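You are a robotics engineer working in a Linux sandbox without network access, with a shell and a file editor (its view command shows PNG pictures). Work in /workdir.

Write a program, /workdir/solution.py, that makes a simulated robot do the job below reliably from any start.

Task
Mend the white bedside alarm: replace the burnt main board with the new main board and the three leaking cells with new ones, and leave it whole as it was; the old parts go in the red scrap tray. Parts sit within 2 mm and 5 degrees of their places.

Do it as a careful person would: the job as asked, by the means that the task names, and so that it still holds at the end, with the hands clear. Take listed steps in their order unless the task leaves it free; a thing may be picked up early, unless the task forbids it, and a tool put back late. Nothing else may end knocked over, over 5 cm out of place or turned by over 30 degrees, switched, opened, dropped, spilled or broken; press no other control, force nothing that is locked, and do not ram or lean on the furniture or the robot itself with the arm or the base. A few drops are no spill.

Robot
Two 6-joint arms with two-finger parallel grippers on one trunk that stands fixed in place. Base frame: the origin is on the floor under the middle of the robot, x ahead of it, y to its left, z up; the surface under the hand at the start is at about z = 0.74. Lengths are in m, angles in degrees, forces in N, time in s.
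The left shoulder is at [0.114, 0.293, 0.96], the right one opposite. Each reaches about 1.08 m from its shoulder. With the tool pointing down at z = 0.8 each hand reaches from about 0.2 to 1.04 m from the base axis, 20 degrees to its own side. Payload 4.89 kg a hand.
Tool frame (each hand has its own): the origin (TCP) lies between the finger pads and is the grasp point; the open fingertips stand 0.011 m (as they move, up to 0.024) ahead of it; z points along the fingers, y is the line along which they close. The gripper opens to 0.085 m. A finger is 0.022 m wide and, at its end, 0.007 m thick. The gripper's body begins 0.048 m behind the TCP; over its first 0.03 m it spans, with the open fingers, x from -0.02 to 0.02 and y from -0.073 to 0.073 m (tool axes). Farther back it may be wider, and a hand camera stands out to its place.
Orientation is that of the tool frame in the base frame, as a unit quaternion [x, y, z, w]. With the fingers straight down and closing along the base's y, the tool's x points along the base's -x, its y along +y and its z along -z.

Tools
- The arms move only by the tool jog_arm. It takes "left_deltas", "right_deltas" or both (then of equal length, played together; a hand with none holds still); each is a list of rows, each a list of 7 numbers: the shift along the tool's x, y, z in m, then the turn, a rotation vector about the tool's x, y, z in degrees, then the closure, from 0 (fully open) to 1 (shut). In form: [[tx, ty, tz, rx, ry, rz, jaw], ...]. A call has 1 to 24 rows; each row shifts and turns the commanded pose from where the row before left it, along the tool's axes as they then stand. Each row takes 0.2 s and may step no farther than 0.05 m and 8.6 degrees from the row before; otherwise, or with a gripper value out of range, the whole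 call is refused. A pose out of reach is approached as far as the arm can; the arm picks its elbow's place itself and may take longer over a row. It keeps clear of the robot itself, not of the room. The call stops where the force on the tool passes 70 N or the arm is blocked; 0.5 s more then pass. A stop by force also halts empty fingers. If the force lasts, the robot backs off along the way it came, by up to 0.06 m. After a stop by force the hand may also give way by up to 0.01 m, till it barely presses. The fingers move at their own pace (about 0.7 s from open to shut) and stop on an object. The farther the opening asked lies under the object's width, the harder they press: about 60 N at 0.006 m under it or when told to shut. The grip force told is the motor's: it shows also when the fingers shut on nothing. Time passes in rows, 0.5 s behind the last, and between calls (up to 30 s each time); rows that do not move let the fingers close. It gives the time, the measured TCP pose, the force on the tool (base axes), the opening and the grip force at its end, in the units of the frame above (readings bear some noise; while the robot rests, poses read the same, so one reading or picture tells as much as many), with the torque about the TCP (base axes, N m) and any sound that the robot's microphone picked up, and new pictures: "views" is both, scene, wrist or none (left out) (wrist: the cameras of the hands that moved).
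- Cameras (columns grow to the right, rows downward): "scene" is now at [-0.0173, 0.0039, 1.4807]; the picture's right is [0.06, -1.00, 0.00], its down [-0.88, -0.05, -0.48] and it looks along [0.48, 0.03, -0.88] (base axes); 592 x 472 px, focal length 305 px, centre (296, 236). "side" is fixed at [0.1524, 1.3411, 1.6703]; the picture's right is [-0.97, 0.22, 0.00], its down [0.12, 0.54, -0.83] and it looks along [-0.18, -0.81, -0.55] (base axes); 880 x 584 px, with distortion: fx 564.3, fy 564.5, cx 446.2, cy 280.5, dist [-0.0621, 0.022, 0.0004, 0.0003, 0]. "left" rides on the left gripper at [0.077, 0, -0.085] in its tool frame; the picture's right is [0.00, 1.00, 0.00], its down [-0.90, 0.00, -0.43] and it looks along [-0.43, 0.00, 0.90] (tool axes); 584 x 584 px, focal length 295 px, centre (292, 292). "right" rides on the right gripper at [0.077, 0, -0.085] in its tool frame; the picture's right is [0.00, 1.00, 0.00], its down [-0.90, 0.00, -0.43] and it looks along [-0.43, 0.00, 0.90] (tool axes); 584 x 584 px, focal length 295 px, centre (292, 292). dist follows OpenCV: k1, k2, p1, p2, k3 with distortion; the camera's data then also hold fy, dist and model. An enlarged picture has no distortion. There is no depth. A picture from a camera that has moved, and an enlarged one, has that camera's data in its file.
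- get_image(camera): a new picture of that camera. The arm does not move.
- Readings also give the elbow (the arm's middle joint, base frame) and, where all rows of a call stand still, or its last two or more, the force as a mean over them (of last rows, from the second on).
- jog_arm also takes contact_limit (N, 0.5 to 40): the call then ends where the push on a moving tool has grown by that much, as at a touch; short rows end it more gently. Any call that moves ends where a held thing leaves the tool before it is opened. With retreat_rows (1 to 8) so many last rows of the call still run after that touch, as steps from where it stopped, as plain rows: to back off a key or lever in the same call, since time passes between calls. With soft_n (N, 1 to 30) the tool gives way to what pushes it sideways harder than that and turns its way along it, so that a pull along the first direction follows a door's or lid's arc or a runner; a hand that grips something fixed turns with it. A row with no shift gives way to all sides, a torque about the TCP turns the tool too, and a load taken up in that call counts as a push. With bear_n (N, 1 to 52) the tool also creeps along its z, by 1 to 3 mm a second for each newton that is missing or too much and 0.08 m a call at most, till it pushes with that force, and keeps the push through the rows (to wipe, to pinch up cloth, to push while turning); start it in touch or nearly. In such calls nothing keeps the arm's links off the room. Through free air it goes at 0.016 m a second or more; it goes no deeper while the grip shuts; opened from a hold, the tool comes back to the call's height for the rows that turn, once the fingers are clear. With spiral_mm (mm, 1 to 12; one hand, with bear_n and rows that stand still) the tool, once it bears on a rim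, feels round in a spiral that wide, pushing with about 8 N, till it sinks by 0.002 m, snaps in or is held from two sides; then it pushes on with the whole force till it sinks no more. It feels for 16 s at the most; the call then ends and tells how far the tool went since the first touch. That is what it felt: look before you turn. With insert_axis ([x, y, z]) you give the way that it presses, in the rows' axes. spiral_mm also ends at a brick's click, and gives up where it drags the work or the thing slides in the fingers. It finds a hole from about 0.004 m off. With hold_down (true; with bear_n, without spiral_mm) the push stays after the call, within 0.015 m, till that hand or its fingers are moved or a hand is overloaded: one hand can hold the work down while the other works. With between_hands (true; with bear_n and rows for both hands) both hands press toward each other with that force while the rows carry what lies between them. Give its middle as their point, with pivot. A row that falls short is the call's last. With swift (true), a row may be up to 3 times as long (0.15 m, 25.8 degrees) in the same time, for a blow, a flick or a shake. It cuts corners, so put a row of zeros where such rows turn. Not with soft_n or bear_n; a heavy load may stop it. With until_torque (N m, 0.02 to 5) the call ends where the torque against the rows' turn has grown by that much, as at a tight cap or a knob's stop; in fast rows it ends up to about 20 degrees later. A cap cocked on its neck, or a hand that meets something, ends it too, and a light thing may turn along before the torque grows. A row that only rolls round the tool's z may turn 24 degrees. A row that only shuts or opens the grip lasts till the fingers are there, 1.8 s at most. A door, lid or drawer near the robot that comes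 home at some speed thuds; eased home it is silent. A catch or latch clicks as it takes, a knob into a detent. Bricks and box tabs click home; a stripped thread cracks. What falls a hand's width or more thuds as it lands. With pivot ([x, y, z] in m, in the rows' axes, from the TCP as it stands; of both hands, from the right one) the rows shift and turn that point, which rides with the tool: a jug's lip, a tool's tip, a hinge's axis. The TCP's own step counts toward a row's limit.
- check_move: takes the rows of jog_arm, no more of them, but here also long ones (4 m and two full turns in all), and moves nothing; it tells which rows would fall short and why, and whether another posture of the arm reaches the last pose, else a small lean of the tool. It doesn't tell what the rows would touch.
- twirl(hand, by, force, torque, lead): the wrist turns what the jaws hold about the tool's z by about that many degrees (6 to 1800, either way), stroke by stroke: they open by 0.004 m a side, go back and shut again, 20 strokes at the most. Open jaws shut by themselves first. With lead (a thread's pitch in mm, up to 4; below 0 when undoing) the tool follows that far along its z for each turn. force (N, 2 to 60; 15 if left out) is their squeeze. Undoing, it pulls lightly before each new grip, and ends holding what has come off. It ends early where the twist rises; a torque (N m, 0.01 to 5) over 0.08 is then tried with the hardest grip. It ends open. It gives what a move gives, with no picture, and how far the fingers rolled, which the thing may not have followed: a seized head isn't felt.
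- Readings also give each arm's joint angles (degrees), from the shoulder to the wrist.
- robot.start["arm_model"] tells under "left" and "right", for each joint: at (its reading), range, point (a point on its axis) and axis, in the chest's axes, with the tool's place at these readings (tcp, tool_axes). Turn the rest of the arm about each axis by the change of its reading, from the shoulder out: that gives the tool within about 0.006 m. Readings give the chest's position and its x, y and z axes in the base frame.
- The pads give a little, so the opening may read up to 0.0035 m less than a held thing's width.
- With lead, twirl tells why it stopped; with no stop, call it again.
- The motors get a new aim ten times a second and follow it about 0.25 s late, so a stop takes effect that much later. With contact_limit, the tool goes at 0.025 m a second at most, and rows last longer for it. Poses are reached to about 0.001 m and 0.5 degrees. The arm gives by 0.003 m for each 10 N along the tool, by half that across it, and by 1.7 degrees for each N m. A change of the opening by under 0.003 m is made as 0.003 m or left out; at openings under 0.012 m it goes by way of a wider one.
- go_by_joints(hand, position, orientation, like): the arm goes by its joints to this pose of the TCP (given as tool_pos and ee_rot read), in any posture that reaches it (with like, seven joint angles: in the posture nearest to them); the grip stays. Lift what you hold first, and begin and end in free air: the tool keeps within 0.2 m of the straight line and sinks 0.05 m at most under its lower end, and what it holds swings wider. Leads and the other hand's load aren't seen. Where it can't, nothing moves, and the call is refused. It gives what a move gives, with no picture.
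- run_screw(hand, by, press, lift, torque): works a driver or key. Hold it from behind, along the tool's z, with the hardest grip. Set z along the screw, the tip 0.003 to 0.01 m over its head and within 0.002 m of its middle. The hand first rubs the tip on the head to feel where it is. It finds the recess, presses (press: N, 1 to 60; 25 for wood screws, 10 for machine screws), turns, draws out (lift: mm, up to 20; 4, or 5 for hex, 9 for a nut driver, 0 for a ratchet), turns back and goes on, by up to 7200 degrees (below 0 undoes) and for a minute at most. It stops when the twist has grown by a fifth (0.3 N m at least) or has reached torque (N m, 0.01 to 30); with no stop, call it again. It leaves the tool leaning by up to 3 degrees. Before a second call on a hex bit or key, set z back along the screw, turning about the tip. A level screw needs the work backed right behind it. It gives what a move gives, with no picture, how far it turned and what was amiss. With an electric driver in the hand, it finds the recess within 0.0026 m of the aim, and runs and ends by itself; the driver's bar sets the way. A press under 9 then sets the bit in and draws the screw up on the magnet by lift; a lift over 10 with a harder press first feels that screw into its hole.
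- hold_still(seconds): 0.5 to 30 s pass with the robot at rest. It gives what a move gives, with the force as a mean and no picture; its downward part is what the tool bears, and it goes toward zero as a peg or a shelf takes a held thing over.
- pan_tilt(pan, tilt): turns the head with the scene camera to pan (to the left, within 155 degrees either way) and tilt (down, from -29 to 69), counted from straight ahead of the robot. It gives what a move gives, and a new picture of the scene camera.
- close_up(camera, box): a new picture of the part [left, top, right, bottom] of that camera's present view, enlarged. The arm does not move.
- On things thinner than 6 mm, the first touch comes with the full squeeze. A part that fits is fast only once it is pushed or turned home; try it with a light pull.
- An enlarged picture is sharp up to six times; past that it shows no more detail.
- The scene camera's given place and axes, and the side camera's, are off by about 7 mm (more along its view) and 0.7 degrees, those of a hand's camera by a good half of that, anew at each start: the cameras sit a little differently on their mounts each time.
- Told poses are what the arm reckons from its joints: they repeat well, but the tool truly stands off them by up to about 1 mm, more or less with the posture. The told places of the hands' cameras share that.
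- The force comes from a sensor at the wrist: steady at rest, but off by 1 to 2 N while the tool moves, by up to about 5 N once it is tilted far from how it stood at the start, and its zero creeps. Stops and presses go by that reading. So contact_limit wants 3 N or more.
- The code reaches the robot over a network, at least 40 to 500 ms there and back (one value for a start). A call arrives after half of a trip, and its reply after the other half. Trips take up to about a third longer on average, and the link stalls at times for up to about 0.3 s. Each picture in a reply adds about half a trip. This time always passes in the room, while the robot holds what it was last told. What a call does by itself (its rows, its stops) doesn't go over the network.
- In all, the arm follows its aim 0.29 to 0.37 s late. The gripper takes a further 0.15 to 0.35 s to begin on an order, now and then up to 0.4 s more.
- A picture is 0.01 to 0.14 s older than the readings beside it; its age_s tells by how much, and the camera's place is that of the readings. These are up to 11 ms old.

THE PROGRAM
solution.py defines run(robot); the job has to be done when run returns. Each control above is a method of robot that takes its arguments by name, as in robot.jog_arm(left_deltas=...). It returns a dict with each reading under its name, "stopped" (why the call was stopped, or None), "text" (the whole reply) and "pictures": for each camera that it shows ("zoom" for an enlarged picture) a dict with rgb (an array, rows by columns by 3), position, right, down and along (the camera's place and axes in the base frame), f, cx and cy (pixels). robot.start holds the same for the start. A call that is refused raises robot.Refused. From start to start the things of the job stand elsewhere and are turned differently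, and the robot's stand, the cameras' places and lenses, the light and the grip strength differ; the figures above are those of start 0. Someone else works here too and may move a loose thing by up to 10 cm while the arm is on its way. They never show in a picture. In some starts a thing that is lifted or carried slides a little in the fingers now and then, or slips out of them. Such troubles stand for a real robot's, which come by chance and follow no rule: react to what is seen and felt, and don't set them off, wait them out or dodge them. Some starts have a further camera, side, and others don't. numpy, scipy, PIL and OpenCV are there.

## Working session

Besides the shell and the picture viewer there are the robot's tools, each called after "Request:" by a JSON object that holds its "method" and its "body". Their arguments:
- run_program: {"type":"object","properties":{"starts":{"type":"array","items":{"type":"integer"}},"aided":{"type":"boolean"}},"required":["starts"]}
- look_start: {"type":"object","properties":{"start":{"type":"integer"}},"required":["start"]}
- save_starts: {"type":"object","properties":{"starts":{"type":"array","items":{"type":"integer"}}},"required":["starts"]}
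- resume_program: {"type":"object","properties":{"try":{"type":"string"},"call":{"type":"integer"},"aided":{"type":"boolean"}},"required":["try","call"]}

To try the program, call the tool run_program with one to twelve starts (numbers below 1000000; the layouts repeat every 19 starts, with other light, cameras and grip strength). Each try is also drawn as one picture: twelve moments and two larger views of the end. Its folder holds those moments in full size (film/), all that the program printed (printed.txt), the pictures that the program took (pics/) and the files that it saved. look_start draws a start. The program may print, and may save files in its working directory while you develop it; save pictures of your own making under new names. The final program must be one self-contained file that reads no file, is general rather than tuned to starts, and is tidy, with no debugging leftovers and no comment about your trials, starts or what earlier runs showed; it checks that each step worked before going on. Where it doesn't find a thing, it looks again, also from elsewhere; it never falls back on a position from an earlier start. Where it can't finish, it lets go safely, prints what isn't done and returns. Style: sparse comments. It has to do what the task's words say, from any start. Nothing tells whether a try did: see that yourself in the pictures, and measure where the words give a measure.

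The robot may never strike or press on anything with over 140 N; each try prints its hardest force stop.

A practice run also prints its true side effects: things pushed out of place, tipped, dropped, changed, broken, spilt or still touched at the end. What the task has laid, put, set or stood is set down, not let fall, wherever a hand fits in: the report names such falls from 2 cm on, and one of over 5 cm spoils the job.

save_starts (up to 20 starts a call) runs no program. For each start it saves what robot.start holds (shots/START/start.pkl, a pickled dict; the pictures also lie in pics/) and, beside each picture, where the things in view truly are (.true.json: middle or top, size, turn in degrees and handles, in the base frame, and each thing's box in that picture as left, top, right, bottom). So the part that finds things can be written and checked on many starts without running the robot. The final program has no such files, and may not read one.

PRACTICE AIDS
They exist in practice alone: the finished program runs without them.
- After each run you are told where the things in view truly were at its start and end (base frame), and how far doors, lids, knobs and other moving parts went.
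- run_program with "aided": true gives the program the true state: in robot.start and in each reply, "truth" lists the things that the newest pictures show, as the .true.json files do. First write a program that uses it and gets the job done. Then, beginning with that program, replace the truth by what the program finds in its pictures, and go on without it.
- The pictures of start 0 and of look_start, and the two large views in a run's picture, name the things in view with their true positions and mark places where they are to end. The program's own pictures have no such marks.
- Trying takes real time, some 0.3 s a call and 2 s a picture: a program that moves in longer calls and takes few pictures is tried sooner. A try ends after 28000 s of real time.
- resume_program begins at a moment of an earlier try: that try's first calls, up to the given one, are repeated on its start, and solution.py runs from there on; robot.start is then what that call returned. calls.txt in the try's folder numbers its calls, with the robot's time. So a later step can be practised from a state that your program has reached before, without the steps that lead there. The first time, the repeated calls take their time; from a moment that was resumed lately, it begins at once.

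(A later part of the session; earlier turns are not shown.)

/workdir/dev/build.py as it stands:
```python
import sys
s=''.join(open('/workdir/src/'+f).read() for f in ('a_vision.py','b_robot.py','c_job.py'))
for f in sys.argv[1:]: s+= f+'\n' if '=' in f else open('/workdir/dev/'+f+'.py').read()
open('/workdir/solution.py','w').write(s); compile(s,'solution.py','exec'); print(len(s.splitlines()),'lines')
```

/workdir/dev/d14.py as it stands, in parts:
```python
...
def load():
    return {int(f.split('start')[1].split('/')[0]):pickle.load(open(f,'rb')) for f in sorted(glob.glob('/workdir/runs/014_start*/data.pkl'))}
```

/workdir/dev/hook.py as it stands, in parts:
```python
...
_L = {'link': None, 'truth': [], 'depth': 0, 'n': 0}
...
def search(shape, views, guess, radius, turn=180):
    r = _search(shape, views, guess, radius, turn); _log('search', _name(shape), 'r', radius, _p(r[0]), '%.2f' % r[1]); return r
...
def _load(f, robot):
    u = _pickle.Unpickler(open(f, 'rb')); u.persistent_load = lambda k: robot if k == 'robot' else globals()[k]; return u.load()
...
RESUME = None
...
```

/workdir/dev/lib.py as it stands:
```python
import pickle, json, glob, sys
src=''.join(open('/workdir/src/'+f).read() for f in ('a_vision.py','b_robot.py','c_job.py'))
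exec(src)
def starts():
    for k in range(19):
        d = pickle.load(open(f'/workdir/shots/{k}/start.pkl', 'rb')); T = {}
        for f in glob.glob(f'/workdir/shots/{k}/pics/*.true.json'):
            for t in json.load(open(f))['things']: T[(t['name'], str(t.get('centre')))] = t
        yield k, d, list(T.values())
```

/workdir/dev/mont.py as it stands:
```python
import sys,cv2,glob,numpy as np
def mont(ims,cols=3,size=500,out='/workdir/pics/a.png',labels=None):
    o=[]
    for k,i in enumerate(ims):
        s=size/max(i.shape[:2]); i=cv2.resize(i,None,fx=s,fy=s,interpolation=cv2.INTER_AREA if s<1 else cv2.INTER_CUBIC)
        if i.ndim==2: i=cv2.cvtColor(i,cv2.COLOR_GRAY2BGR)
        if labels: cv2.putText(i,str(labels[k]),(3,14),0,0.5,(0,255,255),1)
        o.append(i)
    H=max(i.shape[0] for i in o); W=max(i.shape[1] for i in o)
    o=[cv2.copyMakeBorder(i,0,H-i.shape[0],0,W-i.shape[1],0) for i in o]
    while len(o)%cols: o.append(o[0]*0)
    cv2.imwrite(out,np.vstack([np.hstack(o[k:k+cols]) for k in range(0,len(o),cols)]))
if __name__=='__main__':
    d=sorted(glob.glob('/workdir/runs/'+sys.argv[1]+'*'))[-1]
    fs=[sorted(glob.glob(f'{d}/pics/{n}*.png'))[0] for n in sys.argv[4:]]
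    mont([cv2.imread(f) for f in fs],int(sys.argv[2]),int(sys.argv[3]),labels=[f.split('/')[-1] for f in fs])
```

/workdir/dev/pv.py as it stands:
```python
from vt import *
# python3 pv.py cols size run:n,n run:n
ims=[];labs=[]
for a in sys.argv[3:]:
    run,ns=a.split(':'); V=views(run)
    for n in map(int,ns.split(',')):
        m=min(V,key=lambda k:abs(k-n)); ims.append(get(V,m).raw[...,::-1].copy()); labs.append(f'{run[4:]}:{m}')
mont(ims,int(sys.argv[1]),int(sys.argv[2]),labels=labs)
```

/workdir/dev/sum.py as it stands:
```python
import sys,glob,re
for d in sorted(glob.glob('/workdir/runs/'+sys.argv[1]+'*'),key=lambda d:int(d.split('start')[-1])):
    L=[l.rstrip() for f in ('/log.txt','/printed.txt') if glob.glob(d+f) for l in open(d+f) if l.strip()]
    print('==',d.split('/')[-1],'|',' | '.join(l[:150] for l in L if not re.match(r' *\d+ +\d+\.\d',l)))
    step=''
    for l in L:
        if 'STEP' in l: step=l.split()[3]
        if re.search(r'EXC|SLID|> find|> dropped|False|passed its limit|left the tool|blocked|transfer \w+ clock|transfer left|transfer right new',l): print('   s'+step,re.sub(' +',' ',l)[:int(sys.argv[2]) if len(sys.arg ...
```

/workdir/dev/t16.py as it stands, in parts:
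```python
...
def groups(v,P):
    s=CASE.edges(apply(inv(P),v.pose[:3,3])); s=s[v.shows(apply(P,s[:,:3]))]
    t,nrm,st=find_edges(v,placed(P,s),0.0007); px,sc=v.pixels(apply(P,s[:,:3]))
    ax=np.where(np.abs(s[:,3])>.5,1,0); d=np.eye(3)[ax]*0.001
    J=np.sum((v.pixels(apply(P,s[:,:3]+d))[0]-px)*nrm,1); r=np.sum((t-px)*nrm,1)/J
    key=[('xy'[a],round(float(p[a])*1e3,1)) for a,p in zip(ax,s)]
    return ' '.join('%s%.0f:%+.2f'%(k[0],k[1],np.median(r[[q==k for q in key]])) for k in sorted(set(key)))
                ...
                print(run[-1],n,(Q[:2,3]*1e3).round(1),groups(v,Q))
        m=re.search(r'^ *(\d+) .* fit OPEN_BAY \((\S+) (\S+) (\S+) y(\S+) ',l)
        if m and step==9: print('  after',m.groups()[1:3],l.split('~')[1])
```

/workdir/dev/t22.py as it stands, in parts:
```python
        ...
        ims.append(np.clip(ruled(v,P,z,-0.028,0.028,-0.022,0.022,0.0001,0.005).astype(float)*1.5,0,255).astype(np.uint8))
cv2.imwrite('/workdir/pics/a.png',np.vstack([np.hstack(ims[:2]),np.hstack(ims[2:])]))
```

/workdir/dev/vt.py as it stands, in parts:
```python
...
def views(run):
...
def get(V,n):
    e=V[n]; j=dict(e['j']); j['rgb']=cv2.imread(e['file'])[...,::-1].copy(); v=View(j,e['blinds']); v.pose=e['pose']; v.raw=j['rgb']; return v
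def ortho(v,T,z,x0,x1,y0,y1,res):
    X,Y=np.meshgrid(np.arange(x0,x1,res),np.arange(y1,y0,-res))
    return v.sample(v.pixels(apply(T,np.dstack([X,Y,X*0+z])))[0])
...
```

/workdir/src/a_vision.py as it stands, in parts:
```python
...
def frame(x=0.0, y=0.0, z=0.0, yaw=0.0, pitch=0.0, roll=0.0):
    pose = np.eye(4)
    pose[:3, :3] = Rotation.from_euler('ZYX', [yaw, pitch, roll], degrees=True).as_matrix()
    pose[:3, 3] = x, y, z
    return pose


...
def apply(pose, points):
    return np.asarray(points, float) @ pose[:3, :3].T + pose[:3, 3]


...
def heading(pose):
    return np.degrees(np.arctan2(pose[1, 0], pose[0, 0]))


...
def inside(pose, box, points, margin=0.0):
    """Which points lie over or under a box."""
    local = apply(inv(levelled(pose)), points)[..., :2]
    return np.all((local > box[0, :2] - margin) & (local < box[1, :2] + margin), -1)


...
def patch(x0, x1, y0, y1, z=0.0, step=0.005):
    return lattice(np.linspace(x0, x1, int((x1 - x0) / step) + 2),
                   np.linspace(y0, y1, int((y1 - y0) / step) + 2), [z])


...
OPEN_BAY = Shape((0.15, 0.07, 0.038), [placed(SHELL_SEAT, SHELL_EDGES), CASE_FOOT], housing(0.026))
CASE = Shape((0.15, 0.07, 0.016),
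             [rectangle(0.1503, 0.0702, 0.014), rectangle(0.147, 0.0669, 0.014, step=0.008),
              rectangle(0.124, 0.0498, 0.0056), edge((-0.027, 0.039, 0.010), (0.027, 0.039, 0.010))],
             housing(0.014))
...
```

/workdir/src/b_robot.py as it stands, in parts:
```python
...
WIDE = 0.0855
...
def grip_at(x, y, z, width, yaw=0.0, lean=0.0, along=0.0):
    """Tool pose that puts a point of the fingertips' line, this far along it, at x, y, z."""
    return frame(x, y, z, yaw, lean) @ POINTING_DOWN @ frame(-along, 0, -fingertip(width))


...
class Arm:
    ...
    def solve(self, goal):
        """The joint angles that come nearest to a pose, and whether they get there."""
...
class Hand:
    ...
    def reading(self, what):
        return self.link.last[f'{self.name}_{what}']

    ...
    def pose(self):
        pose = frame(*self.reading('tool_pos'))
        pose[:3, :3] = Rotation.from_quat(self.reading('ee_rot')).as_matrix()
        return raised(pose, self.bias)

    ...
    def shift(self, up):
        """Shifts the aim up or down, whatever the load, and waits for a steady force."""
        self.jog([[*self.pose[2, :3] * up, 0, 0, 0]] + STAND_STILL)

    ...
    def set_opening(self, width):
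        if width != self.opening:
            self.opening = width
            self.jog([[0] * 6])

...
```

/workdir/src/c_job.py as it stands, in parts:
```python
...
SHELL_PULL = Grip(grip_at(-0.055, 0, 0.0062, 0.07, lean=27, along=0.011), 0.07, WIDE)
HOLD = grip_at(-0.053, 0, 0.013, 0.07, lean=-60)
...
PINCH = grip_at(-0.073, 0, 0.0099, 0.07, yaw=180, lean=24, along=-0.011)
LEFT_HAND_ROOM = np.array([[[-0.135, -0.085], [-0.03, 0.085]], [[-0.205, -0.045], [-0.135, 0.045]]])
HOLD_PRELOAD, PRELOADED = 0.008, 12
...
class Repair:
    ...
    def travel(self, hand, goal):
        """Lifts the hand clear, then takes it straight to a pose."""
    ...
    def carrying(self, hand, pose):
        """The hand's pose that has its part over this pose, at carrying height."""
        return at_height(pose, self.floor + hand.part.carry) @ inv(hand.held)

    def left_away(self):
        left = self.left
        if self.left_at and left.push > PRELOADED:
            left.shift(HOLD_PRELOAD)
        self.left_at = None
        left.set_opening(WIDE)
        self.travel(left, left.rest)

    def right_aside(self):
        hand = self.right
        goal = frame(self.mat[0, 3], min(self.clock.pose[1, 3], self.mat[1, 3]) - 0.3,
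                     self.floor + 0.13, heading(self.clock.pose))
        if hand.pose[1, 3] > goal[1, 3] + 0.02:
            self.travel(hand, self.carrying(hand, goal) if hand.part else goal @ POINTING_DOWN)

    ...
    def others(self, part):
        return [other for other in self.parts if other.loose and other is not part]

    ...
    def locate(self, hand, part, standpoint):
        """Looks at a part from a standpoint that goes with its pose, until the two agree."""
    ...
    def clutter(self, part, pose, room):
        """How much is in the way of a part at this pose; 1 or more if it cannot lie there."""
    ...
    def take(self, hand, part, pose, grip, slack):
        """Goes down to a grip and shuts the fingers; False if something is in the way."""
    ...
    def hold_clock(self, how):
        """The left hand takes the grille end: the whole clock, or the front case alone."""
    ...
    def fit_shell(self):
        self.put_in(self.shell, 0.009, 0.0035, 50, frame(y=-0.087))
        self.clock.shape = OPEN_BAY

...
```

Request:
{"method": "run_program", "body": {"starts": [5,6,9,10,11], "aided": true}}

```text
start 5: the program ran to its end; ended at 673 s after 353 calls; force stops 0; side effects: none; picture: runs/029_start5/film.png
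truly, at the start (base frame, m): clock front case middle [0.395, 0.15, 0.759], turned -96.0 degrees; new main board middle [0.345, -0.067, 0.764], turned -89.0 degrees; clock back shell middle [0.393, 0.15, 0.775], turned -96.0 degrees; new cell middle [0.288, -0.159, 0.756], turned 100.0 degrees; new cell middle [0.419, 0.017, 0.756], turned 129.0 degrees; new cell middle [0.37, -0.26, 0.745], turned -89.0 degrees; battery bay lid middle [0.391, 0.136, 0.785], turned -96.0 degrees; red scrap tray top [0.496, -0.13, 0.755], turned -89.0 degrees; scrap tray middle [0.496, -0.13, 0.764], turned -89.0 degrees; leaflet middle [0.754, 0.058, 0.873], turned -85.0 degrees; project board middle [0.417, 0.074, 0.75], turned -89.0 degrees; teal t-shirt middle [0.594, 0.587, 0.776], its own corners (two of the hem, then the upper outer ends) [[0.539, 0.542, 0.741], [0.576, 0.658, 0.741], [0.517, 0.587, 0.744], [0.618, 0.507, 0.741]], the middle of its top edge [0.553, 0.507, 0.762], 14% lying open
truly, at the end (base frame, m): clock front case middle [0.4, 0.152, 0.759], turned -96.0 degrees; new main board middle [0.401, 0.174, 0.767], turned -96.0 degrees; clock back shell middle [0.398, 0.153, 0.775], turned -96.0 degrees; new cell middle [0.399, 0.163, 0.784], turned -96.0 degrees; new cell middle [0.397, 0.139, 0.784], turned -96.0 degrees; new cell middle [0.394, 0.115, 0.784], turned 90.0 degrees; battery bay lid middle [0.397, 0.139, 0.785], turned -96.0 degrees; burnt main board middle [0.496, -0.082, 0.76], turned -179.0 degrees; leaking cell middle [0.497, -0.135, 0.76], turned -89.0 degrees; leaking cell middle [0.498, -0.157, 0.76], turned -89.0 degrees; leaking cell middle [0.499, -0.182, 0.76], turned -89.0 degrees; red scrap tray top [0.496, -0.129, 0.755],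 turned -89.0 degrees; banana plug middle [0.416, -0.552, 0.746], turned 0.0 degrees; banana plug middle [0.454, -0.552, 0.746], turned 0.0 degrees; banana plug middle [0.374, -0.552, 0.746], turned 0.0 degrees; banana plug middle [0.336, -0.552, 0.746], turned 0.0 degrees
mended
calls 353 t 673.3

start 6: the program ran to its end; ended at 619 s after 336 calls; force stops 0; side effects: none; picture: runs/029_start6/film.png
truly, at the start (base frame, m): clock front case middle [0.518, 0.081, 0.759], turned -106.0 degrees; new main board middle [0.355, -0.087, 0.764], turned -91.0 degrees; clock back shell middle [0.517, 0.081, 0.775], turned -106.0 degrees; new cell middle [0.417, 0.065, 0.756], turned -44.0 degrees; new cell middle [0.408, -0.021, 0.756], turned 100.0 degrees; new cell middle [0.28, -0.256, 0.756], turned -40.0 degrees; battery bay lid middle [0.513, 0.068, 0.785], turned -106.0 degrees; red scrap tray top [0.504, -0.155, 0.755], turned -91.0 degrees; leaflet middle [0.786, 0.125, 0.873], turned -70.0 degrees; scrap tray middle [0.504, -0.155, 0.764], turned -91.0 degrees; teal t-shirt middle [0.594, 0.587, 0.776], its own corners (two of the hem, then the upper outer ends) [[0.539, 0.542, 0.741], [0.576, 0.658, 0.741], [0.517, 0.587, 0.744], [0.618, 0.507, 0.741]], the middle of its top edge [0.553, 0.507, 0.762], 14% lying open; folded grey t-shirt middle [0.664, -0.491, 0.769], turned -89.0 degrees; folded grey t-shirt middle [0.681, -0.486, 0.749], turned -91.0 degrees; project board middle [0.433, 0.051, 0.75], turned -91.0 degrees
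truly, at the end (base frame, m): clock front case middle [0.526, 0.082, 0.759], turned -105.0 degrees; new main board middle [0.53, 0.104, 0.767], turned -105.0 degrees; clock back shell middle [0.524, 0.082, 0.775], turned -105.0 degrees; new cell middle [0.526, 0.092, 0.784], turned -105.0 degrees; new cell middle [0.52, 0.069, 0.784], turned -105.0 degrees; new cell middle [0.514, 0.046, 0.784], turned -105.0 degrees; battery bay lid middle [0.52, 0.069, 0.785], turned -105.0 degrees; burnt main board middle [0.502, -0.202, 0.76], turned -179.0 degrees; leaking cell middle [0.505, -0.15, 0.76], turned -93.0 degrees; leaking cell middle [0.505, -0.126, 0.76], turned -92.0 degrees; leaking cell middle [0.506, -0.098, 0.76], turned -90.0 degrees; red scrap tray top [0.504, -0.155, 0.755], turned -91.0 degrees; banana plug middle [0.416, -0.552, 0.746], turned 0.0 degrees; banana plug middle [0.454, -0.552, 0.746], turned 0.0 degrees; banana plug middle [0.374, -0.552, 0.746], turned 0.0 degrees; banana plug middle [0.336, -0.552, 0.746], turned 0.0 degrees
mended
calls 336 t 618.5

start 9: the program ran to its end; ended at 752 s after 371 calls; force stops 0; side effects: none; picture: runs/029_start9/film.png
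truly, at the start (base frame, m): clock front case middle [0.376, 0.032, 0.759], turned -111.0 degrees; new main board middle [0.341, -0.132, 0.764], turned -91.0 degrees; clock back shell middle [0.374, 0.033, 0.775], turned -111.0 degrees; new cell middle [0.266, -0.219, 0.756], turned 25.0 degrees; new cell middle [0.249, -0.114, 0.753], turned 97.0 degrees; new cell middle [0.309, -0.294, 0.756], turned 20.0 degrees; battery bay lid middle [0.369, 0.02, 0.785], turned -111.0 degrees; red scrap tray top [0.49, -0.199, 0.755], turned -91.0 degrees; scrap tray middle [0.49, -0.199, 0.764], turned -91.0 degrees; leaflet middle [0.807, 0.135, 0.873], turned -71.0 degrees; project board middle [0.419, 0.007, 0.75], turned -91.0 degrees; folded grey t-shirt middle [0.664, -0.541, 0.769], turned -89.0 degrees; folded grey t-shirt middle [0.681, -0.536, 0.749], turned -91.0 degrees
truly, at the end (base frame, m): clock front case middle [0.382, 0.026, 0.759], turned -113.0 degrees; new main board middle [0.389, 0.047, 0.767], turned -113.0 degrees; clock back shell middle [0.38, 0.027, 0.775], turned -113.0 degrees; new cell middle [0.375, 0.014, 0.784], turned -114.0 degrees; new cell middle [0.384, 0.036, 0.784], turned -113.0 degrees; new cell middle [0.365, -0.008, 0.784], turned -114.0 degrees; battery bay lid middle [0.375, 0.014, 0.785], turned 67.0 degrees; burnt main board middle [0.49, -0.154, 0.76], turned 180.0 degrees; leaking cell middle [0.49, -0.205, 0.76], turned -93.0 degrees; leaking cell middle [0.489, -0.228, 0.76], turned -93.0 degrees; leaking cell middle [0.489, -0.255, 0.76], turned -91.0 degrees; red scrap tray top [0.491, -0.199, 0.755], turned -91.0 degrees; banana plug middle [0.416, 0.648, 0.746], turned 180.0 degrees; banana plug middle [0.454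, 0.648, 0.746], turned 180.0 degrees; banana plug middle [0.374, 0.648, 0.746], turned 180.0 degrees; banana plug middle [0.416, -0.602, 0.746], turned 0.0 degrees
mended
calls 371 t 751.4

start 10: the program ran to its end; ended at 363 s after 164 calls; force stops 0; side effects: none; picture: runs/029_start10/film.png
truly, at the start (base frame, m): clock front case middle [0.503, 0.149, 0.759], turned -122.0 degrees; new main board middle [0.501, 0.022, 0.764], turned -90.0 degrees; clock back shell middle [0.501, 0.15, 0.775], turned -122.0 degrees; new cell middle [0.377, -0.075, 0.745], turned -9.0 degrees; new cell middle [0.456, -0.022, 0.756], turned 179.0 degrees; new cell middle [0.464, -0.14, 0.756], turned 175.0 degrees; battery bay lid middle [0.494, 0.138, 0.785], turned -122.0 degrees; red scrap tray top [0.651, -0.043, 0.755], turned -90.0 degrees; leaflet middle [0.943, 0.269, 0.873], turned -94.0 degrees; teal t-shirt middle [0.743, 0.687, 0.776], its own corners (two of the hem, then the upper outer ends) [[0.688, 0.642, 0.741], [0.726, 0.758, 0.741], [0.667, 0.687, 0.744], [0.768, 0.607, 0.741]], the middle of its top edge [0.703, 0.607, 0.762], 14% lying open; scrap tray middle [0.651, -0.043, 0.764], turned -90.0 degrees; project board middle [0.576, 0.162, 0.75], turned -90.0 degrees
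truly, at the end (base frame, m): clock front case middle [0.509, 0.146, 0.759], turned -125.0 degrees; new main board middle [0.501, 0.022, 0.764], turned -90.0 degrees; clock back shell middle [0.646, 0.171, 0.765], turned -114.0 degrees; new cell middle [0.377, -0.075, 0.745], turned -9.0 degrees; new cell middle [0.456, -0.022, 0.756], turned 179.0 degrees; new cell middle [0.465, -0.14, 0.756], turned 175.0 degrees; battery bay lid middle [0.466, 0.308, 0.758], turned -122.0 degrees; burnt main board middle [0.52, 0.165, 0.767], turned -125.0 degrees; leaking cell middle [0.651, -0.037, 0.76], turned -91.0 degrees; leaking cell middle [0.65, -0.012, 0.76], turned -91.0 degrees; leaking cell middle [0.652, 0.015, 0.76], turned -91.0 degrees; red scrap tray top [0.651, -0.043, 0.755], turned -90.0 degrees; patch lead middle [0.425, -0.563, 0.742]; jack plug middle [0.406, -0.452, 0.746], turned 0.0 degrees; jack plug middle [0.444, -0.452, 0.746], turned 0.0 degrees; banana plug middle [0.486, -0.451, 0.746], turned 0.0 degrees
Could not scrap the burnt board: the hands have no room at the clock.
Could not scrap the burnt board: the hands have no room at the clock.
Could not scrap the burnt board: the hands have no room at the clock.
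NOT DONE
calls 164 t 362.9

start 11: the program ran to its end; ended at 659 s after 350 calls; force stops 0; side effects: none; picture: runs/029_start11/film.png
truly, at the start (base frame, m): clock front case middle [0.525, 0.193, 0.759], turned -109.0 degrees; new main board middle [0.39, -0.017, 0.764], turned -90.0 degrees; clock back shell middle [0.524, 0.193, 0.775], turned -109.0 degrees; new cell middle [0.322, -0.051, 0.756], turned 103.0 degrees; new cell middle [0.535, 0.047, 0.756], turned -150.0 degrees; new cell middle [0.431, -0.206, 0.745], turned 84.0 degrees; battery bay lid middle [0.519, 0.18, 0.785], turned -109.0 degrees; red scrap tray top [0.54, -0.082, 0.755], turned -90.0 degrees; scrap tray middle [0.54, -0.082, 0.764], turned -90.0 degrees; teal t-shirt middle [0.644, 0.637, 0.776], its own corners (two of the hem, then the upper outer ends) [[0.589, 0.592, 0.741], [0.626, 0.708, 0.741], [0.567, 0.637, 0.744], [0.668, 0.557, 0.741]], the middle of its top edge [0.603, 0.557, 0.762], 14% lying open; leaflet middle [0.842, 0.069, 0.873], turned -107.0 degrees; project board middle [0.465, 0.123, 0.75], turned -90.0 degrees; banana plug middle [0.504, 0.748, 0.746], turned 180.0 degrees; banana plug middle [0.466, 0.748, 0.746], turned 180.0 degrees
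truly, at the end (base frame, m): clock front case middle [0.535, 0.197, 0.759], turned -109.0 degrees; new main board middle [0.54, 0.218, 0.767], turned -109.0 degrees; clock back shell middle [0.533, 0.197, 0.775], turned -109.0 degrees; new cell middle [0.537, 0.207, 0.785], turned -109.0 degrees; new cell middle [0.529, 0.184, 0.785], turned -109.0 degrees; battery bay lid middle [0.529, 0.184, 0.785], turned -109.0 degrees; burnt main board middle [0.542, -0.13, 0.76], turned -180.0 degrees; leaking cell middle [0.542, -0.071, 0.76], turned -91.0 degrees; leaking cell middle [0.541, -0.053, 0.76], turned -91.0 degrees; leaking cell middle [0.542, -0.024, 0.76], turned -90.0 degrees; red scrap tray top [0.54, -0.082, 0.755], turned -90.0 degrees; banana plug middle [0.424, -0.502, 0.746], turned 0.0 degrees; banana plug middle [0.386, -0.502, 0.746], turned 0.0 degrees; banana plug middle [0.466, -0.502, 0.746], turned 0.0 degrees; jack plug middle [0.344, -0.503, 0.746], turned 0.0 degrees; banana plug middle [0.504, -0.502, 0.746], turned 0.0 degrees
mended
calls 350 t 659.3
```

```bash
cd /workdir; python3 dev/sum.py 029 170; grep -E "LID" runs/029_start9/log.txt | cut -c1-170; grep -E "free_place|STEP|fit (CASE|OPEN)" runs/029_start10/log.txt | cut -c1-150
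```

```text
== 029_start5 | mended | calls 353 t 673.3
   s9  248 490.5 = spot right new cell 1 False
   s9  248 490.5 > find right new cell 1 0
   s10  277 546.2 = held_squarely False [-0.5 0.1 0.2 y-8.3]
   s10  277 546.2 > transfer right new cell 2
== 029_start6 | mended | calls 336 t 618.5
   s9  236 458.6 = held_squarely False [-15.9 0.0 0.5 y-0.0]
   s9  236 458.6 > transfer right new cell 1
== 029_start9 | mended | calls 371 t 751.4
   s5  130 285.1 = squeeze False left (0.4115 0.1183 0.7730 y70.3 p23.9) F[0.1, 0.8, 4.2] w0.0591
   s9  242 511.3 = held_squarely False [0.0 -7.3 2.2 y-89.8]
   s9  242 511.3 > transfer right new cell 1
   s11  302 625.7 = held_squarely False [8.4 0.0 -0.7 y0.1]
   s11  302 625.7 > transfer right new cell 3
   s12  335 687.0 = squeeze False right (0.3125 0.1881 0.7755 y-111.1 p-0.0) F[-0.8, 0.3, -0.6] w0.0439
   s12  340 693.9 = spot right lid False
   s12  340 693.9 > find right lid 0
== 029_start10 | Could not scrap the burnt board: the hands have no room at the clock. | Could not scrap the burnt board: the hands have no room at the clock. | Could not scrap the burnt board: the hands have no room at the clock. | NOT DONE | calls 164 t 362.9
   s5  126 267.7 = squeeze False left (0.5511 0.2294 0.7730 y59.7 p23.6) F[0.0, 0.6, 5.0] w0.0597
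   s5  136 292.7 = squeeze False left (0.5548 0.2261 0.7736 y57.2 p23.8) F[-3.8, 1.7, 9.3] w0.0568
   s6  163 356.7 EXC hold_clock the hands have no room at the clock
   s6  163 356.7 EXC pull_out the hands have no room at the clock
   s6  164 362.9 EXC hold_clock the hands have no room at the clock
   s6  164 362.9 EXC pull_out the hands have no room at the clock
   s6  164 362.9 EXC hold_clock the hands have no room at the clock
   s6  164 362.9 EXC pull_out the hands have no room at the clock
== 029_start11 | mended | calls 350 t 659.3
   s9  249 494.6 = held_squarely False [0.0 7.6 1.9 y-90.2]
   s9  249 494.6 > transfer right new cell 1
 331  678.6      search LID r 0.018 (0.3132 0.1880 0.7508 y-110.7 p0.0) 0.89
 333  680.9     fit LID (0.3124 0.1881 0.7509 y-110.8 p-0.0) 0.99/0.99 ~ battery bay lid [0.313, 0.187, 0.758] -111.0 0
 340  693.9      search LID r 0.018 (0.2948 0.1721 0.7509 y-102.3 p0.0) 0.04
 341  693.9      search LID r 0.13 (0.4052 0.1977 0.7508 y66.2 p-0.0) 0.71
 341  693.9      search LID r 0.13 (0.4100 0.2041 0.7398 y69.2 p-0.0) 0.53
 341  693.9      search LID r 0.13 (0.3988 0.1945 0.7608 y69.2 p-0.0) 0.64
 341  693.9      search LID r 0.13 (0.3908 0.0761 0.7788 y-22.3 p0.0) 0.26
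 344  703.0      search LID r 0.018 (0.4068 0.2001 0.7508 y67.7 p-0.0) 0.90
 346  705.2     fit LID (0.4062 0.1999 0.7513 y67.6 p-0.8) 1.00/0.99 ~ battery bay lid [0.406, 0.199, 0.758] -112.0 0
   0    0.0  STEP 0 find the parts
  40   84.7  STEP 1 take off the lid
  40   84.7  = free_place (0.6647 0.1710 0.7507 y-113.8 p0.0)
  60  130.1   = free_place (0.4654 0.3069 0.7507 y-121.8 p0.0)
  65  142.7  STEP 2 scrap old cell 1
  68  150.4     fit OPEN_BAY (0.4989 0.1496 0.7507 y-121.3 p-0.0) 0.94/0.75 ~ clock front case [0.502, 0.149, 0.759] -121.0 0
  75  164.5    fit OPEN_BAY (0.5010 0.1495 0.7507 y-121.3 p-0.0) 0.99/0.76 ~ clock front case [0.502, 0.149, 0.759] -121.0 0
  87  188.8  STEP 3 scrap old cell 2
  91  193.6    fit OPEN_BAY (0.5030 0.1500 0.7507 y-121.2 p-0.0) 0.99/0.49 ~ clock front case [0.504, 0.15, 0.759] -121.0 0
 102  216.5  STEP 4 scrap old cell 3
 106  221.3    fit OPEN_BAY (0.5048 0.1504 0.7507 y-121.0 p-0.0) 0.98/0.42 ~ clock front case [0.506, 0.15, 0.759] -121.0 0
 116  242.6  STEP 5 take off the back shell
 122  257.6     fit OPEN_BAY (0.5047 0.1518 0.7507 y-120.7 p-0.0) 0.95/0.95 ~ clock front case [0.507, 0.15, 0.759] -121.0 0
 131  280.9     fit OPEN_BAY (0.5063 0.1496 0.7507 y-122.9 p-0.0) 1.00/0.57 ~ clock front case [0.508, 0.148, 0.759] -123.0 0
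 142  307.6     fit OPEN_BAY (0.5077 0.1472 0.7507 y-125.2 p-0.0) 1.00/0.51 ~ clock front case [0.51, 0.146, 0.759] -125.0 0
 149  322.3    fit OPEN_BAY (0.5097 0.1472 0.7507 y-125.1 p-0.0) 1.00/0.38 ~ clock front case [0.51, 0.146, 0.759] -125.0 0
 157  342.8   = free_place (0.6469 0.1707 0.7507 y-113.8 p0.0)
 163  356.7  STEP 6 scrap the burnt board
 164  362.9  STEP 6 scrap the burnt board
 164  362.9  STEP 6 scrap the burnt board
```

```bash
cd /workdir && cat > dev/ck.py <<'E'
import sys,pickle,os,glob
os.chdir('/tmp')
src=''.join(open('/workdir/src/'+f).read() for f in ('a_vision.py','b_robot.py','c_job.py'))
exec(src)
class _U(pickle.Unpickler):
    def find_class(s,m,n): return globals()[n] if n in globals() and not m.startswith('numpy') else super().find_class(m,n)
    def persistent_load(s,k): return None if k=='robot' else globals()[k]
def ck(run,k): return _U(open(sorted(glob.glob(f'/workdir/runs/{run}*'))[0]+'/ck%02d.pkl'%k,'rb')).load()[0]
def P(T): return '(%.4f %.4f %.4f y%.1f)' % (*T[:3, 3], heading(T))
E
cat > dev/t24.py <<'E'
from ck import *
for k in (1,5,6):
    r=ck('029_start10',k); pose=r.clock.pose
    ground = apply(pose, np.vstack([patch(*box.T.ravel(), step=0.01) for box in LEFT_HAND_ROOM]))
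    print(k,P(pose),P(r.mat),apply(inv(r.mat) @ pose @ HOLD, [0, 0, -0.3]).round(3),[r.left.arm.solve(pose@g)[0].round(0) for g in (HOLD,PINCH)],[o.name for o in r.others(r.clock) if inside(o.pose,o.shape.box,ground,-0.008).any()],r.clutter(r.clock,pose,r.clock.room))
    print([(o.name,P(o.pose)) for o in r.others(r.clock)])
E
cd dev; python3 t24.py; cd ..; awk '$1>=116 && $1<=152' runs/029_start10/log.txt | grep -E "lower|settle|squeeze|pull" | cut -c1-200
```

```text
1 (0.5003 0.1511 0.7507 y-121.7) (0.5758 0.1517 0.7507 y-88.8) [-0.276  0.102  0.171] [array([-10.,  40., 104.,  95.,  50.,  29.]), array([  -3.,   29.,  115.,  130.,   70., -127.])] [] 1.004524886877828
[('scrap tray', '(0.6487 -0.0408 0.7510 y-88.8)'), ('new board', '(0.5006 0.0253 0.7590 y-93.5)'), ('new cell 1', '(0.3742 -0.0707 0.7540 y-100.8)'), ('new cell 2', '(0.4654 -0.1347 0.7540 y79.2)'), ('new cell 3', '(0.4558 -0.0179 0.7540 y85.2)')]
5 (0.5048 0.1504 0.7507 y-121.0) (0.5758 0.1517 0.7507 y-88.8) [-0.277  0.103  0.171] [array([-10.,  40., 103.,  95.,  49.,  30.]), array([  -3.,   29.,  115.,  130.,   70., -126.])] [] 1.004524886877828
[('scrap tray', '(0.6503 -0.0416 0.7510 y-90.7)'), ('lid', '(0.4654 0.3069 0.7507 y-121.8)'), ('new board', '(0.5006 0.0253 0.7590 y-93.5)'), ('new cell 1', '(0.3742 -0.0707 0.7540 y-100.8)'), ('new cell 2', '(0.4654 -0.1347 0.7540 y79.2)'), ('new cell 3', '(0.4558 -0.0179 0.7540 y85.2)')]
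6 (0.5097 0.1472 0.7507 y-125.1) (0.5758 0.1517 0.7507 y-88.8) [-0.261  0.127  0.171] [array([-8., 42., 99., 91., 51., 28.]), array([  -2.,   31.,  111.,  127.,   71., -129.])] ['back shell'] 1.009049773755656
[('scrap tray', '(0.6503 -0.0416 0.7510 y-90.7)'), ('lid', '(0.4654 0.3069 0.7507 y-121.8)'), ('back shell', '(0.6469 0.1707 0.7507 y-113.8)'), ('new board', '(0.5006 0.0253 0.7590 y-93.5)'), ('new cell 1', '(0.3742 -0.0707 0.7540 y-100.8)'), ('new cell 2', '(0.4654 -0.1347 0.7540 y79.2)'), ('new cell 3', '(0.4558 -0.0179 0.7540 y85.2)')]
 116  242.6  > pull_out back shell pinch
 124  264.7    = lower gap 0.0 side [ 0.3 -0.1] left (0.5508 0.2289 0.7723 y59.3 p23.6) F[0.7, -0.6, -0.2] w0.0852
 125  266.1    = settle off [ 0.4 -0.  -0.1] 0.40
 126  267.7    = squeeze False left (0.5511 0.2294 0.7730 y59.7 p23.6) F[0.0, 0.6, 5.0] w0.0597
 133  287.7    = lower gap 0.0 side [-0.6 -0.1] left (0.5545 0.2248 0.7725 y56.9 p24.0) F[0.3, -0.1, -0.2] w0.0852
 135  290.5    = settle off [ 0.4 -0.1 -0.1] 0.36
 136  292.7    = squeeze False left (0.5548 0.2261 0.7736 y57.2 p23.8) F[-3.8, 1.7, 9.3] w0.0568
 144  314.3    = lower gap 0.0 side [-0.3 -0.2] left (0.5591 0.2203 0.7716 y54.7 p24.1) F[0.3, -0.3, -0.6] w0.0852
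 144  314.3    = settle off [-0.3 -0.2  0.4] 0.16
 145  315.9    = squeeze True left (0.5590 0.2206 0.7710 y54.7 p24.2) F[-0.7, 0.5, 0.6] w0.0700
 150  327.0   = lower gap 0.0 side [-0.1 -0.1] right (0.5425 0.1940 0.7866 y-125.2 p27.0) F[-1.6, 1.4, -3.0] w0.0852
 150  327.0   = settle off [-0.1 -0.1  0. ] 0.21
 151  328.8   = squeeze True right (0.5421 0.1935 0.7872 y-125.2 p26.9) F[-0.8, 0.4, -2.5] w0.0700
 151  328.8   > pull
```

View /workdir/runs/029_start10/film.png

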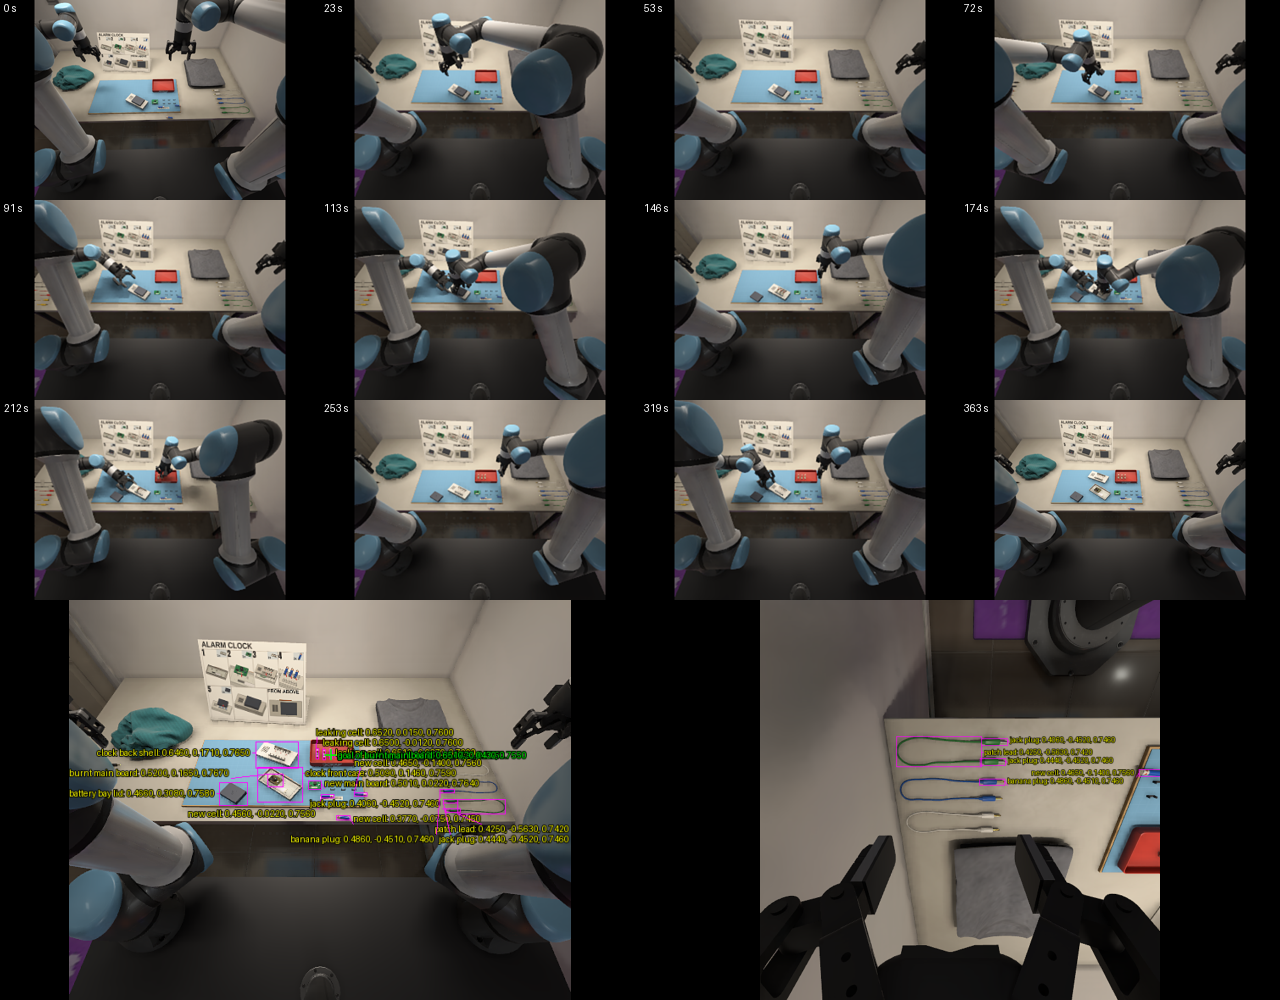

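```bash
cd /workdir && cat > dev/x8.py <<'E'
def run(robot):
    repair, k0, _L['n'] = _load(RESUME, robot); _L['link'] = repair.link; repair.link.last = robot.start
    global PINCH
    r = repair; hand = r.right
    for over in OVERS:
        PINCH = grip_at(-0.075 + over, 0, 0.0099, 0.07, yaw=180, lean=24, along=-0.011)
        r.hold_clock('pinch'); r.left.shift(-HOLD_PRELOAD)
        hand.set_opening(WIDE)
        r.locate(hand, r.clock, lambda pose: r.over(pose @ r.shell.seat @ SHELL_PULL.pose))
        r.shell.pose = r.clock.pose @ r.shell.seat
        r.take(hand, r.shell, r.shell.pose @ SHELL_PULL.pose, SHELL_PULL, 0.002)
        r.link.heard = ''; fs = []
        while 'pop' not in r.link.heard and hand.push > -55 and len(fs) < 20:
            hand.shift(0.002); fs.append(hand.push)
        print(over, 'pop' in r.link.heard, fs, r.left.width, r.left.reading('gripper_force'), r.left.push)
        r.travel(hand, r.carrying(hand, hand.pose @ hand.held))
        r.left_away(); r.clock.shape = CASE; r.shell.fitted = False
        r.fit_shell(); r.right_aside()
E
python3 dev/build.py hook x8 "RESUME='/workdir/runs/029_start10/ck05.pkl'" "OVERS=(0.0035,0.005,0.0065,0.003,0.004)"
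```

```text
1606 lines
```

Request:
{"method": "resume_program", "body": {"try": "029_start10", "call": 116, "aided": true}}

```text
start 10: the program ran to its end; ended at 809 s after 314 calls; force stops 2, the hardest at 93 N; side effects: none; picture: runs/030_start10/film.png
truly, at the start (base frame, m): clock front case middle [0.503, 0.149, 0.759], turned -122.0 degrees; new main board middle [0.501, 0.022, 0.764], turned -90.0 degrees; clock back shell middle [0.501, 0.15, 0.775], turned -122.0 degrees; new cell middle [0.377, -0.075, 0.745], turned -9.0 degrees; new cell middle [0.456, -0.022, 0.756], turned 179.0 degrees; new cell middle [0.464, -0.14, 0.756], turned 175.0 degrees; battery bay lid middle [0.494, 0.138, 0.785], turned -122.0 degrees; red scrap tray top [0.651, -0.043, 0.755], turned -90.0 degrees; leaflet middle [0.943, 0.269, 0.873], turned -94.0 degrees; teal t-shirt middle [0.743, 0.687, 0.776], its own corners (two of the hem, then the upper outer ends) [[0.688, 0.642, 0.741], [0.726, 0.758, 0.741], [0.667, 0.687, 0.744], [0.768, 0.607, 0.741]], the middle of its top edge [0.703, 0.607, 0.762], 14% lying open; scrap tray middle [0.651, -0.043, 0.764], turned -90.0 degrees; project board middle [0.576, 0.162, 0.75], turned -90.0 degrees
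truly, at the end (base frame, m): clock front case middle [0.511, 0.146, 0.759], turned -120.0 degrees; new main board middle [0.502, 0.023, 0.764], turned -90.0 degrees; clock back shell middle [0.509, 0.147, 0.775], turned -120.0 degrees; new cell middle [0.377, -0.075, 0.745], turned -9.0 degrees; new cell middle [0.457, -0.022, 0.756], turned 179.0 degrees; new cell middle [0.465, -0.14, 0.756], turned 175.0 degrees; battery bay lid middle [0.466, 0.308, 0.758], turned -122.0 degrees; leaking cell middle [0.652, -0.037, 0.76], turned -91.0 degrees; leaking cell middle [0.65, -0.012, 0.76], turned -91.0 degrees; leaking cell middle [0.653, 0.015, 0.76], turned -91.0 degrees; red scrap tray top [0.651, -0.043, 0.755], turned -90.0 degrees; scrap tray middle [0.651, -0.043, 0.764], turned -90.0 degrees; banana plug middle [0.566, -0.451, 0.746], turned 0.0 degrees; banana plug middle [0.604, -0.451, 0.746], turned 0.0 degrees; banana plug middle [0.524, -0.451, 0.746], turned 0.0 degrees; project board middle [0.577, 0.162, 0.75], turned -90.0 degrees
0.0035 True [-4.7, -9.9, -13.6, -17.4, -19.8, -23.3, -27.3, -30.4, -32.5, -33.8, -3.6] 0.07 42.6 21.8
0.005 True [-6.6, -8.1, -12.2, -16.0, -20.1, -23.5, -26.2, -27.8, -30.4, -33.6, -34.0, -3.3] 0.07 43.0 0.9
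0.0065 True [-8.6, -12.4, -18.8, -24.6, -28.6, -31.4, -32.8, -33.9, -3.6] 0.07 42.7 0.8
0.003 True [-4.8, -9.0, -16.4, -24.1, -27.8, -30.9, -3.7] 0.07 43.0 17.1
0.004 True [-5.9, -10.7, -18.8, -24.5, -27.1, -30.2, -32.8, -35.2, -3.3] 0.07 42.9 18.8
```

```bash
cd /workdir && grep -E "limit|squeeze|pop|fit OPEN|fit CASE|press_home" runs/030_start10/log.txt | cut -c1-170; grep -B14 -m1 "passed its limit" runs/030_start10/log.txt | cut -c1-150
```

```text
 122  257.6    fit OPEN_BAY (0.5048 0.1518 0.7507 y-120.6 p-0.0) 0.95/0.95 ~ clock front case [0.507, 0.15, 0.759] -121.0 0
 126  267.6   = squeeze True left (0.5496 0.2276 0.7713 y59.5 p24.2) F[-0.1, -0.1, 1.3] w0.0700
 130  274.1   fit OPEN_BAY (0.5065 0.1521 0.7507 y-120.8 p-0.0) 1.00/0.42 ~ clock front case [0.507, 0.151, 0.759] -121.0 0
 135  284.5  = squeeze True right (0.5356 0.2007 0.7869 y-120.6 p27.2) F[-0.9, -1.3, -3.3] w0.0700
 146  299.8   ! ['heard: pop'] 
 165  338.1    = squeeze True right (0.6640 0.1708 0.7749 y-113.8 p0.3) F[0.4, -0.2, -0.8] w0.0700
 168  342.3    fit CASE (0.5061 0.1500 0.7507 y-120.9 p-0.0) 0.98/0.56 ~ clock front case [0.506, 0.15, 0.759] -121.0 0
 183  364.2   = press_home True off [ 0.5  0.5 -1. ]
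 189  376.2    fit OPEN_BAY (0.5052 0.1508 0.7507 y-120.5 p-0.0) 0.98/0.98 ~ clock front case [0.507, 0.149, 0.759] -120.0 0
 192  384.6   = squeeze True left (0.5488 0.2256 0.7717 y59.6 p23.7) F[0.6, 0.4, 0.0] w0.0700
 196  390.4   fit OPEN_BAY (0.5068 0.1507 0.7507 y-120.5 p-0.0) 1.00/0.58 ~ clock front case [0.508, 0.15, 0.759] -120.0 0
 199  398.2  = squeeze True right (0.5357 0.1997 0.7859 y-120.3 p26.9) F[0.2, -0.2, -2.1] w0.0700
 211  414.7   ! ['heard: pop'] stopped in row 3 (left hand): the force on the tool passed its limit at 87 N (the readings are from after the stop)
 227  448.3    = squeeze True right (0.6645 0.1699 0.7737 y-113.6 p-0.1) F[0.0, -0.2, 0.7] w0.0700
 230  452.5    fit CASE (0.5067 0.1492 0.7507 y-120.6 p-0.0) 0.96/0.61 ~ clock front case [0.507, 0.15, 0.759] -120.0 0
 243  471.6   = press_home True off [0.5 0.3 0. ]
 249  483.4    fit OPEN_BAY (0.5062 0.1503 0.7507 y-120.3 p-0.0) 1.00/1.00 ~ clock front case [0.508, 0.149, 0.759] -120.0 0
 255  495.7   = squeeze True left (0.5489 0.2241 0.7718 y59.5 p24.3) F[-0.4, 1.3, 2.1] w0.0700
 259  501.3   fit OPEN_BAY (0.5078 0.1502 0.7507 y-120.2 p-0.0) 1.00/0.55 ~ clock front case [0.509, 0.149, 0.759] -120.0 0
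 261  507.8  = squeeze True right (0.5368 0.1998 0.7859 y-120.1 p27.1) F[0.8, 2.0, -2.8] w0.0700
 270  520.1   ! ['heard: pop'] stopped in row 3 (left hand): the force on the tool passed its limit at 93 N (the readings are from after the stop)
 286  554.9    = squeeze True right (0.6654 0.1704 0.7734 y-113.3 p-0.3) F[-0.1, -0.2, -0.5] w0.0700
 289  559.1    fit CASE (0.5093 0.1504 0.7507 y-120.4 p-0.0) 0.97/0.90 ~ clock front case [0.51, 0.151, 0.759] -120.0 0
 304  580.9   = press_home True off [-0.6 -0.6  0.3]
 310  592.7    fit OPEN_BAY (0.5082 0.1506 0.7507 y-120.1 p-0.0) 0.97/0.97 ~ clock front case [0.51, 0.149, 0.759] -120.0 0
 314  602.4   = squeeze True left (0.5529 0.2271 0.7718 y59.9 p23.9) F[0.3, -0.1, -0.1] w0.0700
 318  608.2   fit OPEN_BAY (0.5099 0.1502 0.7507 y-120.2 p-0.0) 1.00/0.59 ~ clock front case [0.511, 0.149, 0.759] -120.0 0
 321  615.9  = squeeze True right (0.5389 0.1996 0.7865 y-119.9 p27.0) F[-2.2, 3.6, -2.3] w0.0700
 328  626.4   ! ['heard: pop'] 
 346  664.2    = squeeze True right (0.6474 0.1528 0.7735 y-89.0 p-0.0) F[0.1, -0.4, 0.7] w0.0700
 349  668.4    fit CASE (0.5090 0.1486 0.7507 y-120.6 p-0.0) 0.96/0.60 ~ clock front case [0.51, 0.149, 0.759] -120.0 0
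 364  690.3   = press_home True off [ 0.9  0.5 -0.5]
 370  702.0    fit OPEN_BAY (0.5089 0.1493 0.7507 y-120.8 p-0.0) 1.00/1.00 ~ clock front case [0.511, 0.148, 0.759] -121.0 0
 373  710.6   = squeeze True left (0.5534 0.2244 0.7718 y59.2 p24.1) F[0.6, -0.4, 0.3] w0.0704
 377  716.5   fit OPEN_BAY (0.5106 0.1488 0.7507 y-121.1 p-0.0) 1.00/0.61 ~ clock front case [0.511, 0.148, 0.759] -121.0 0
 382  727.1  = squeeze True right (0.5401 0.1975 0.7869 y-120.8 p27.0) F[-3.7, 1.2, -2.1] w0.0700
 391  739.7   ! ['heard: pop'] 
 409  776.5    = squeeze True right (0.6476 0.1534 0.7738 y-89.0 p-0.3) F[0.4, -0.6, 1.0] w0.0700
 412  780.6    fit CASE (0.5097 0.1475 0.7507 y-121.0 p-0.0) 0.98/0.57 ~ clock front case [0.511, 0.148, 0.759] -121.0 0
 426  801.1   = press_home True off [-0.  -0.5 -0.5]
 197  395.2  = lower gap 0.0 side [ 0.2 -0.8] right (0.5360 0.1993 0.7872 y-120.3 p26.9) F[-1.1, 1.6, -3.2] w0.0848
 198  396.6  = settle off [-0.1 -0.  -0.3] 0.19
 199  398.2  = squeeze True right (0.5357 0.1997 0.7859 y-120.3 p26.9) F[0.2, -0.2, -2.1] w0.0700
 200  399.6  = shift 2.0 z0.7861 F[1.1, -0.9, -6.6]
 201  401.0  = shift 2.0 z0.7861 F[2.0, -0.2, -8.1]
 202  402.3  = shift 2.0 z0.7862 F[2.4, 0.7, -12.2]
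 203  403.7  = shift 2.0 z0.7864 F[3.3, 1.9, -16.0]
 204  405.1  = shift 2.0 z0.7864 F[4.3, 5.0, -20.1]
 205  406.5  = shift 2.0 z0.7866 F[4.4, 2.8, -23.5]
 206  407.8  = shift 2.0 z0.7870 F[3.3, 2.8, -26.2]
 207  409.2  = shift 2.0 z0.7881 F[4.3, 2.4, -27.8]
 208  410.6  = shift 2.0 z0.7892 F[4.7, 2.8, -30.4]
 209  412.0  = shift 2.0 z0.7897 F[6.5, 4.0, -33.6]
 210  413.4  = shift 2.0 z0.7914 F[5.7, 3.0, -34.0]
 211  414.7   ! ['heard: pop'] stopped in row 3 (left hand): the force on the tool passed its limit at 87 N (the readings are from after the stop)
```

```bash
cd /workdir/dev && cat > last.py <<'E'
from vt import *
# the bay as seen just before the lid goes on, rectified
ims=[];labs=[]
for d in sorted(glob.glob('/workdir/runs/'+sys.argv[1]+'*'),key=lambda d:int(d.split('start')[-1])):
    run=d.split('/')[-1]; L=open(d+'/log.txt').read().splitlines(); V=views(run)
    k=[i for i,l in enumerate(L) if 'STEP 12' in l]
    if not k: continue
    import re
    m=[re.search(r'^ *(\d+) .* fit OPEN_BAY \((\S+) (\S+) (\S+) y(\S+) ',l) for l in L[k[0]:]]; m=[x for x in m if x][-1]
    if int(m[1]) not in V: continue
    v=get(V,int(m[1])); im=ortho(v,frame(*map(float,m.groups()[1:])),0.033,-0.08,0.08,-0.045,0.045,0.0004)[...,::-1]
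    im=np.clip(im*200/np.percentile(im,97),0,255).astype(np.uint8).copy(); cv2.putText(im,run,(3,14),0,.5,(0,0,255)); ims.append(im)
while len(ims)%3: ims.append(ims[0]*0)
cv2.imwrite('/workdir/pics/a.png',np.vstack([np.hstack(ims[i:i+3]) for i in range(0,len(ims),3)]))
E
python3 last.py 029; python3 pv.py 2 500 029_start9:333 029_start9:346 && cp ../pics/a.png ../pics/b.png && python3 last.py 029
```

```text
(no output)
```

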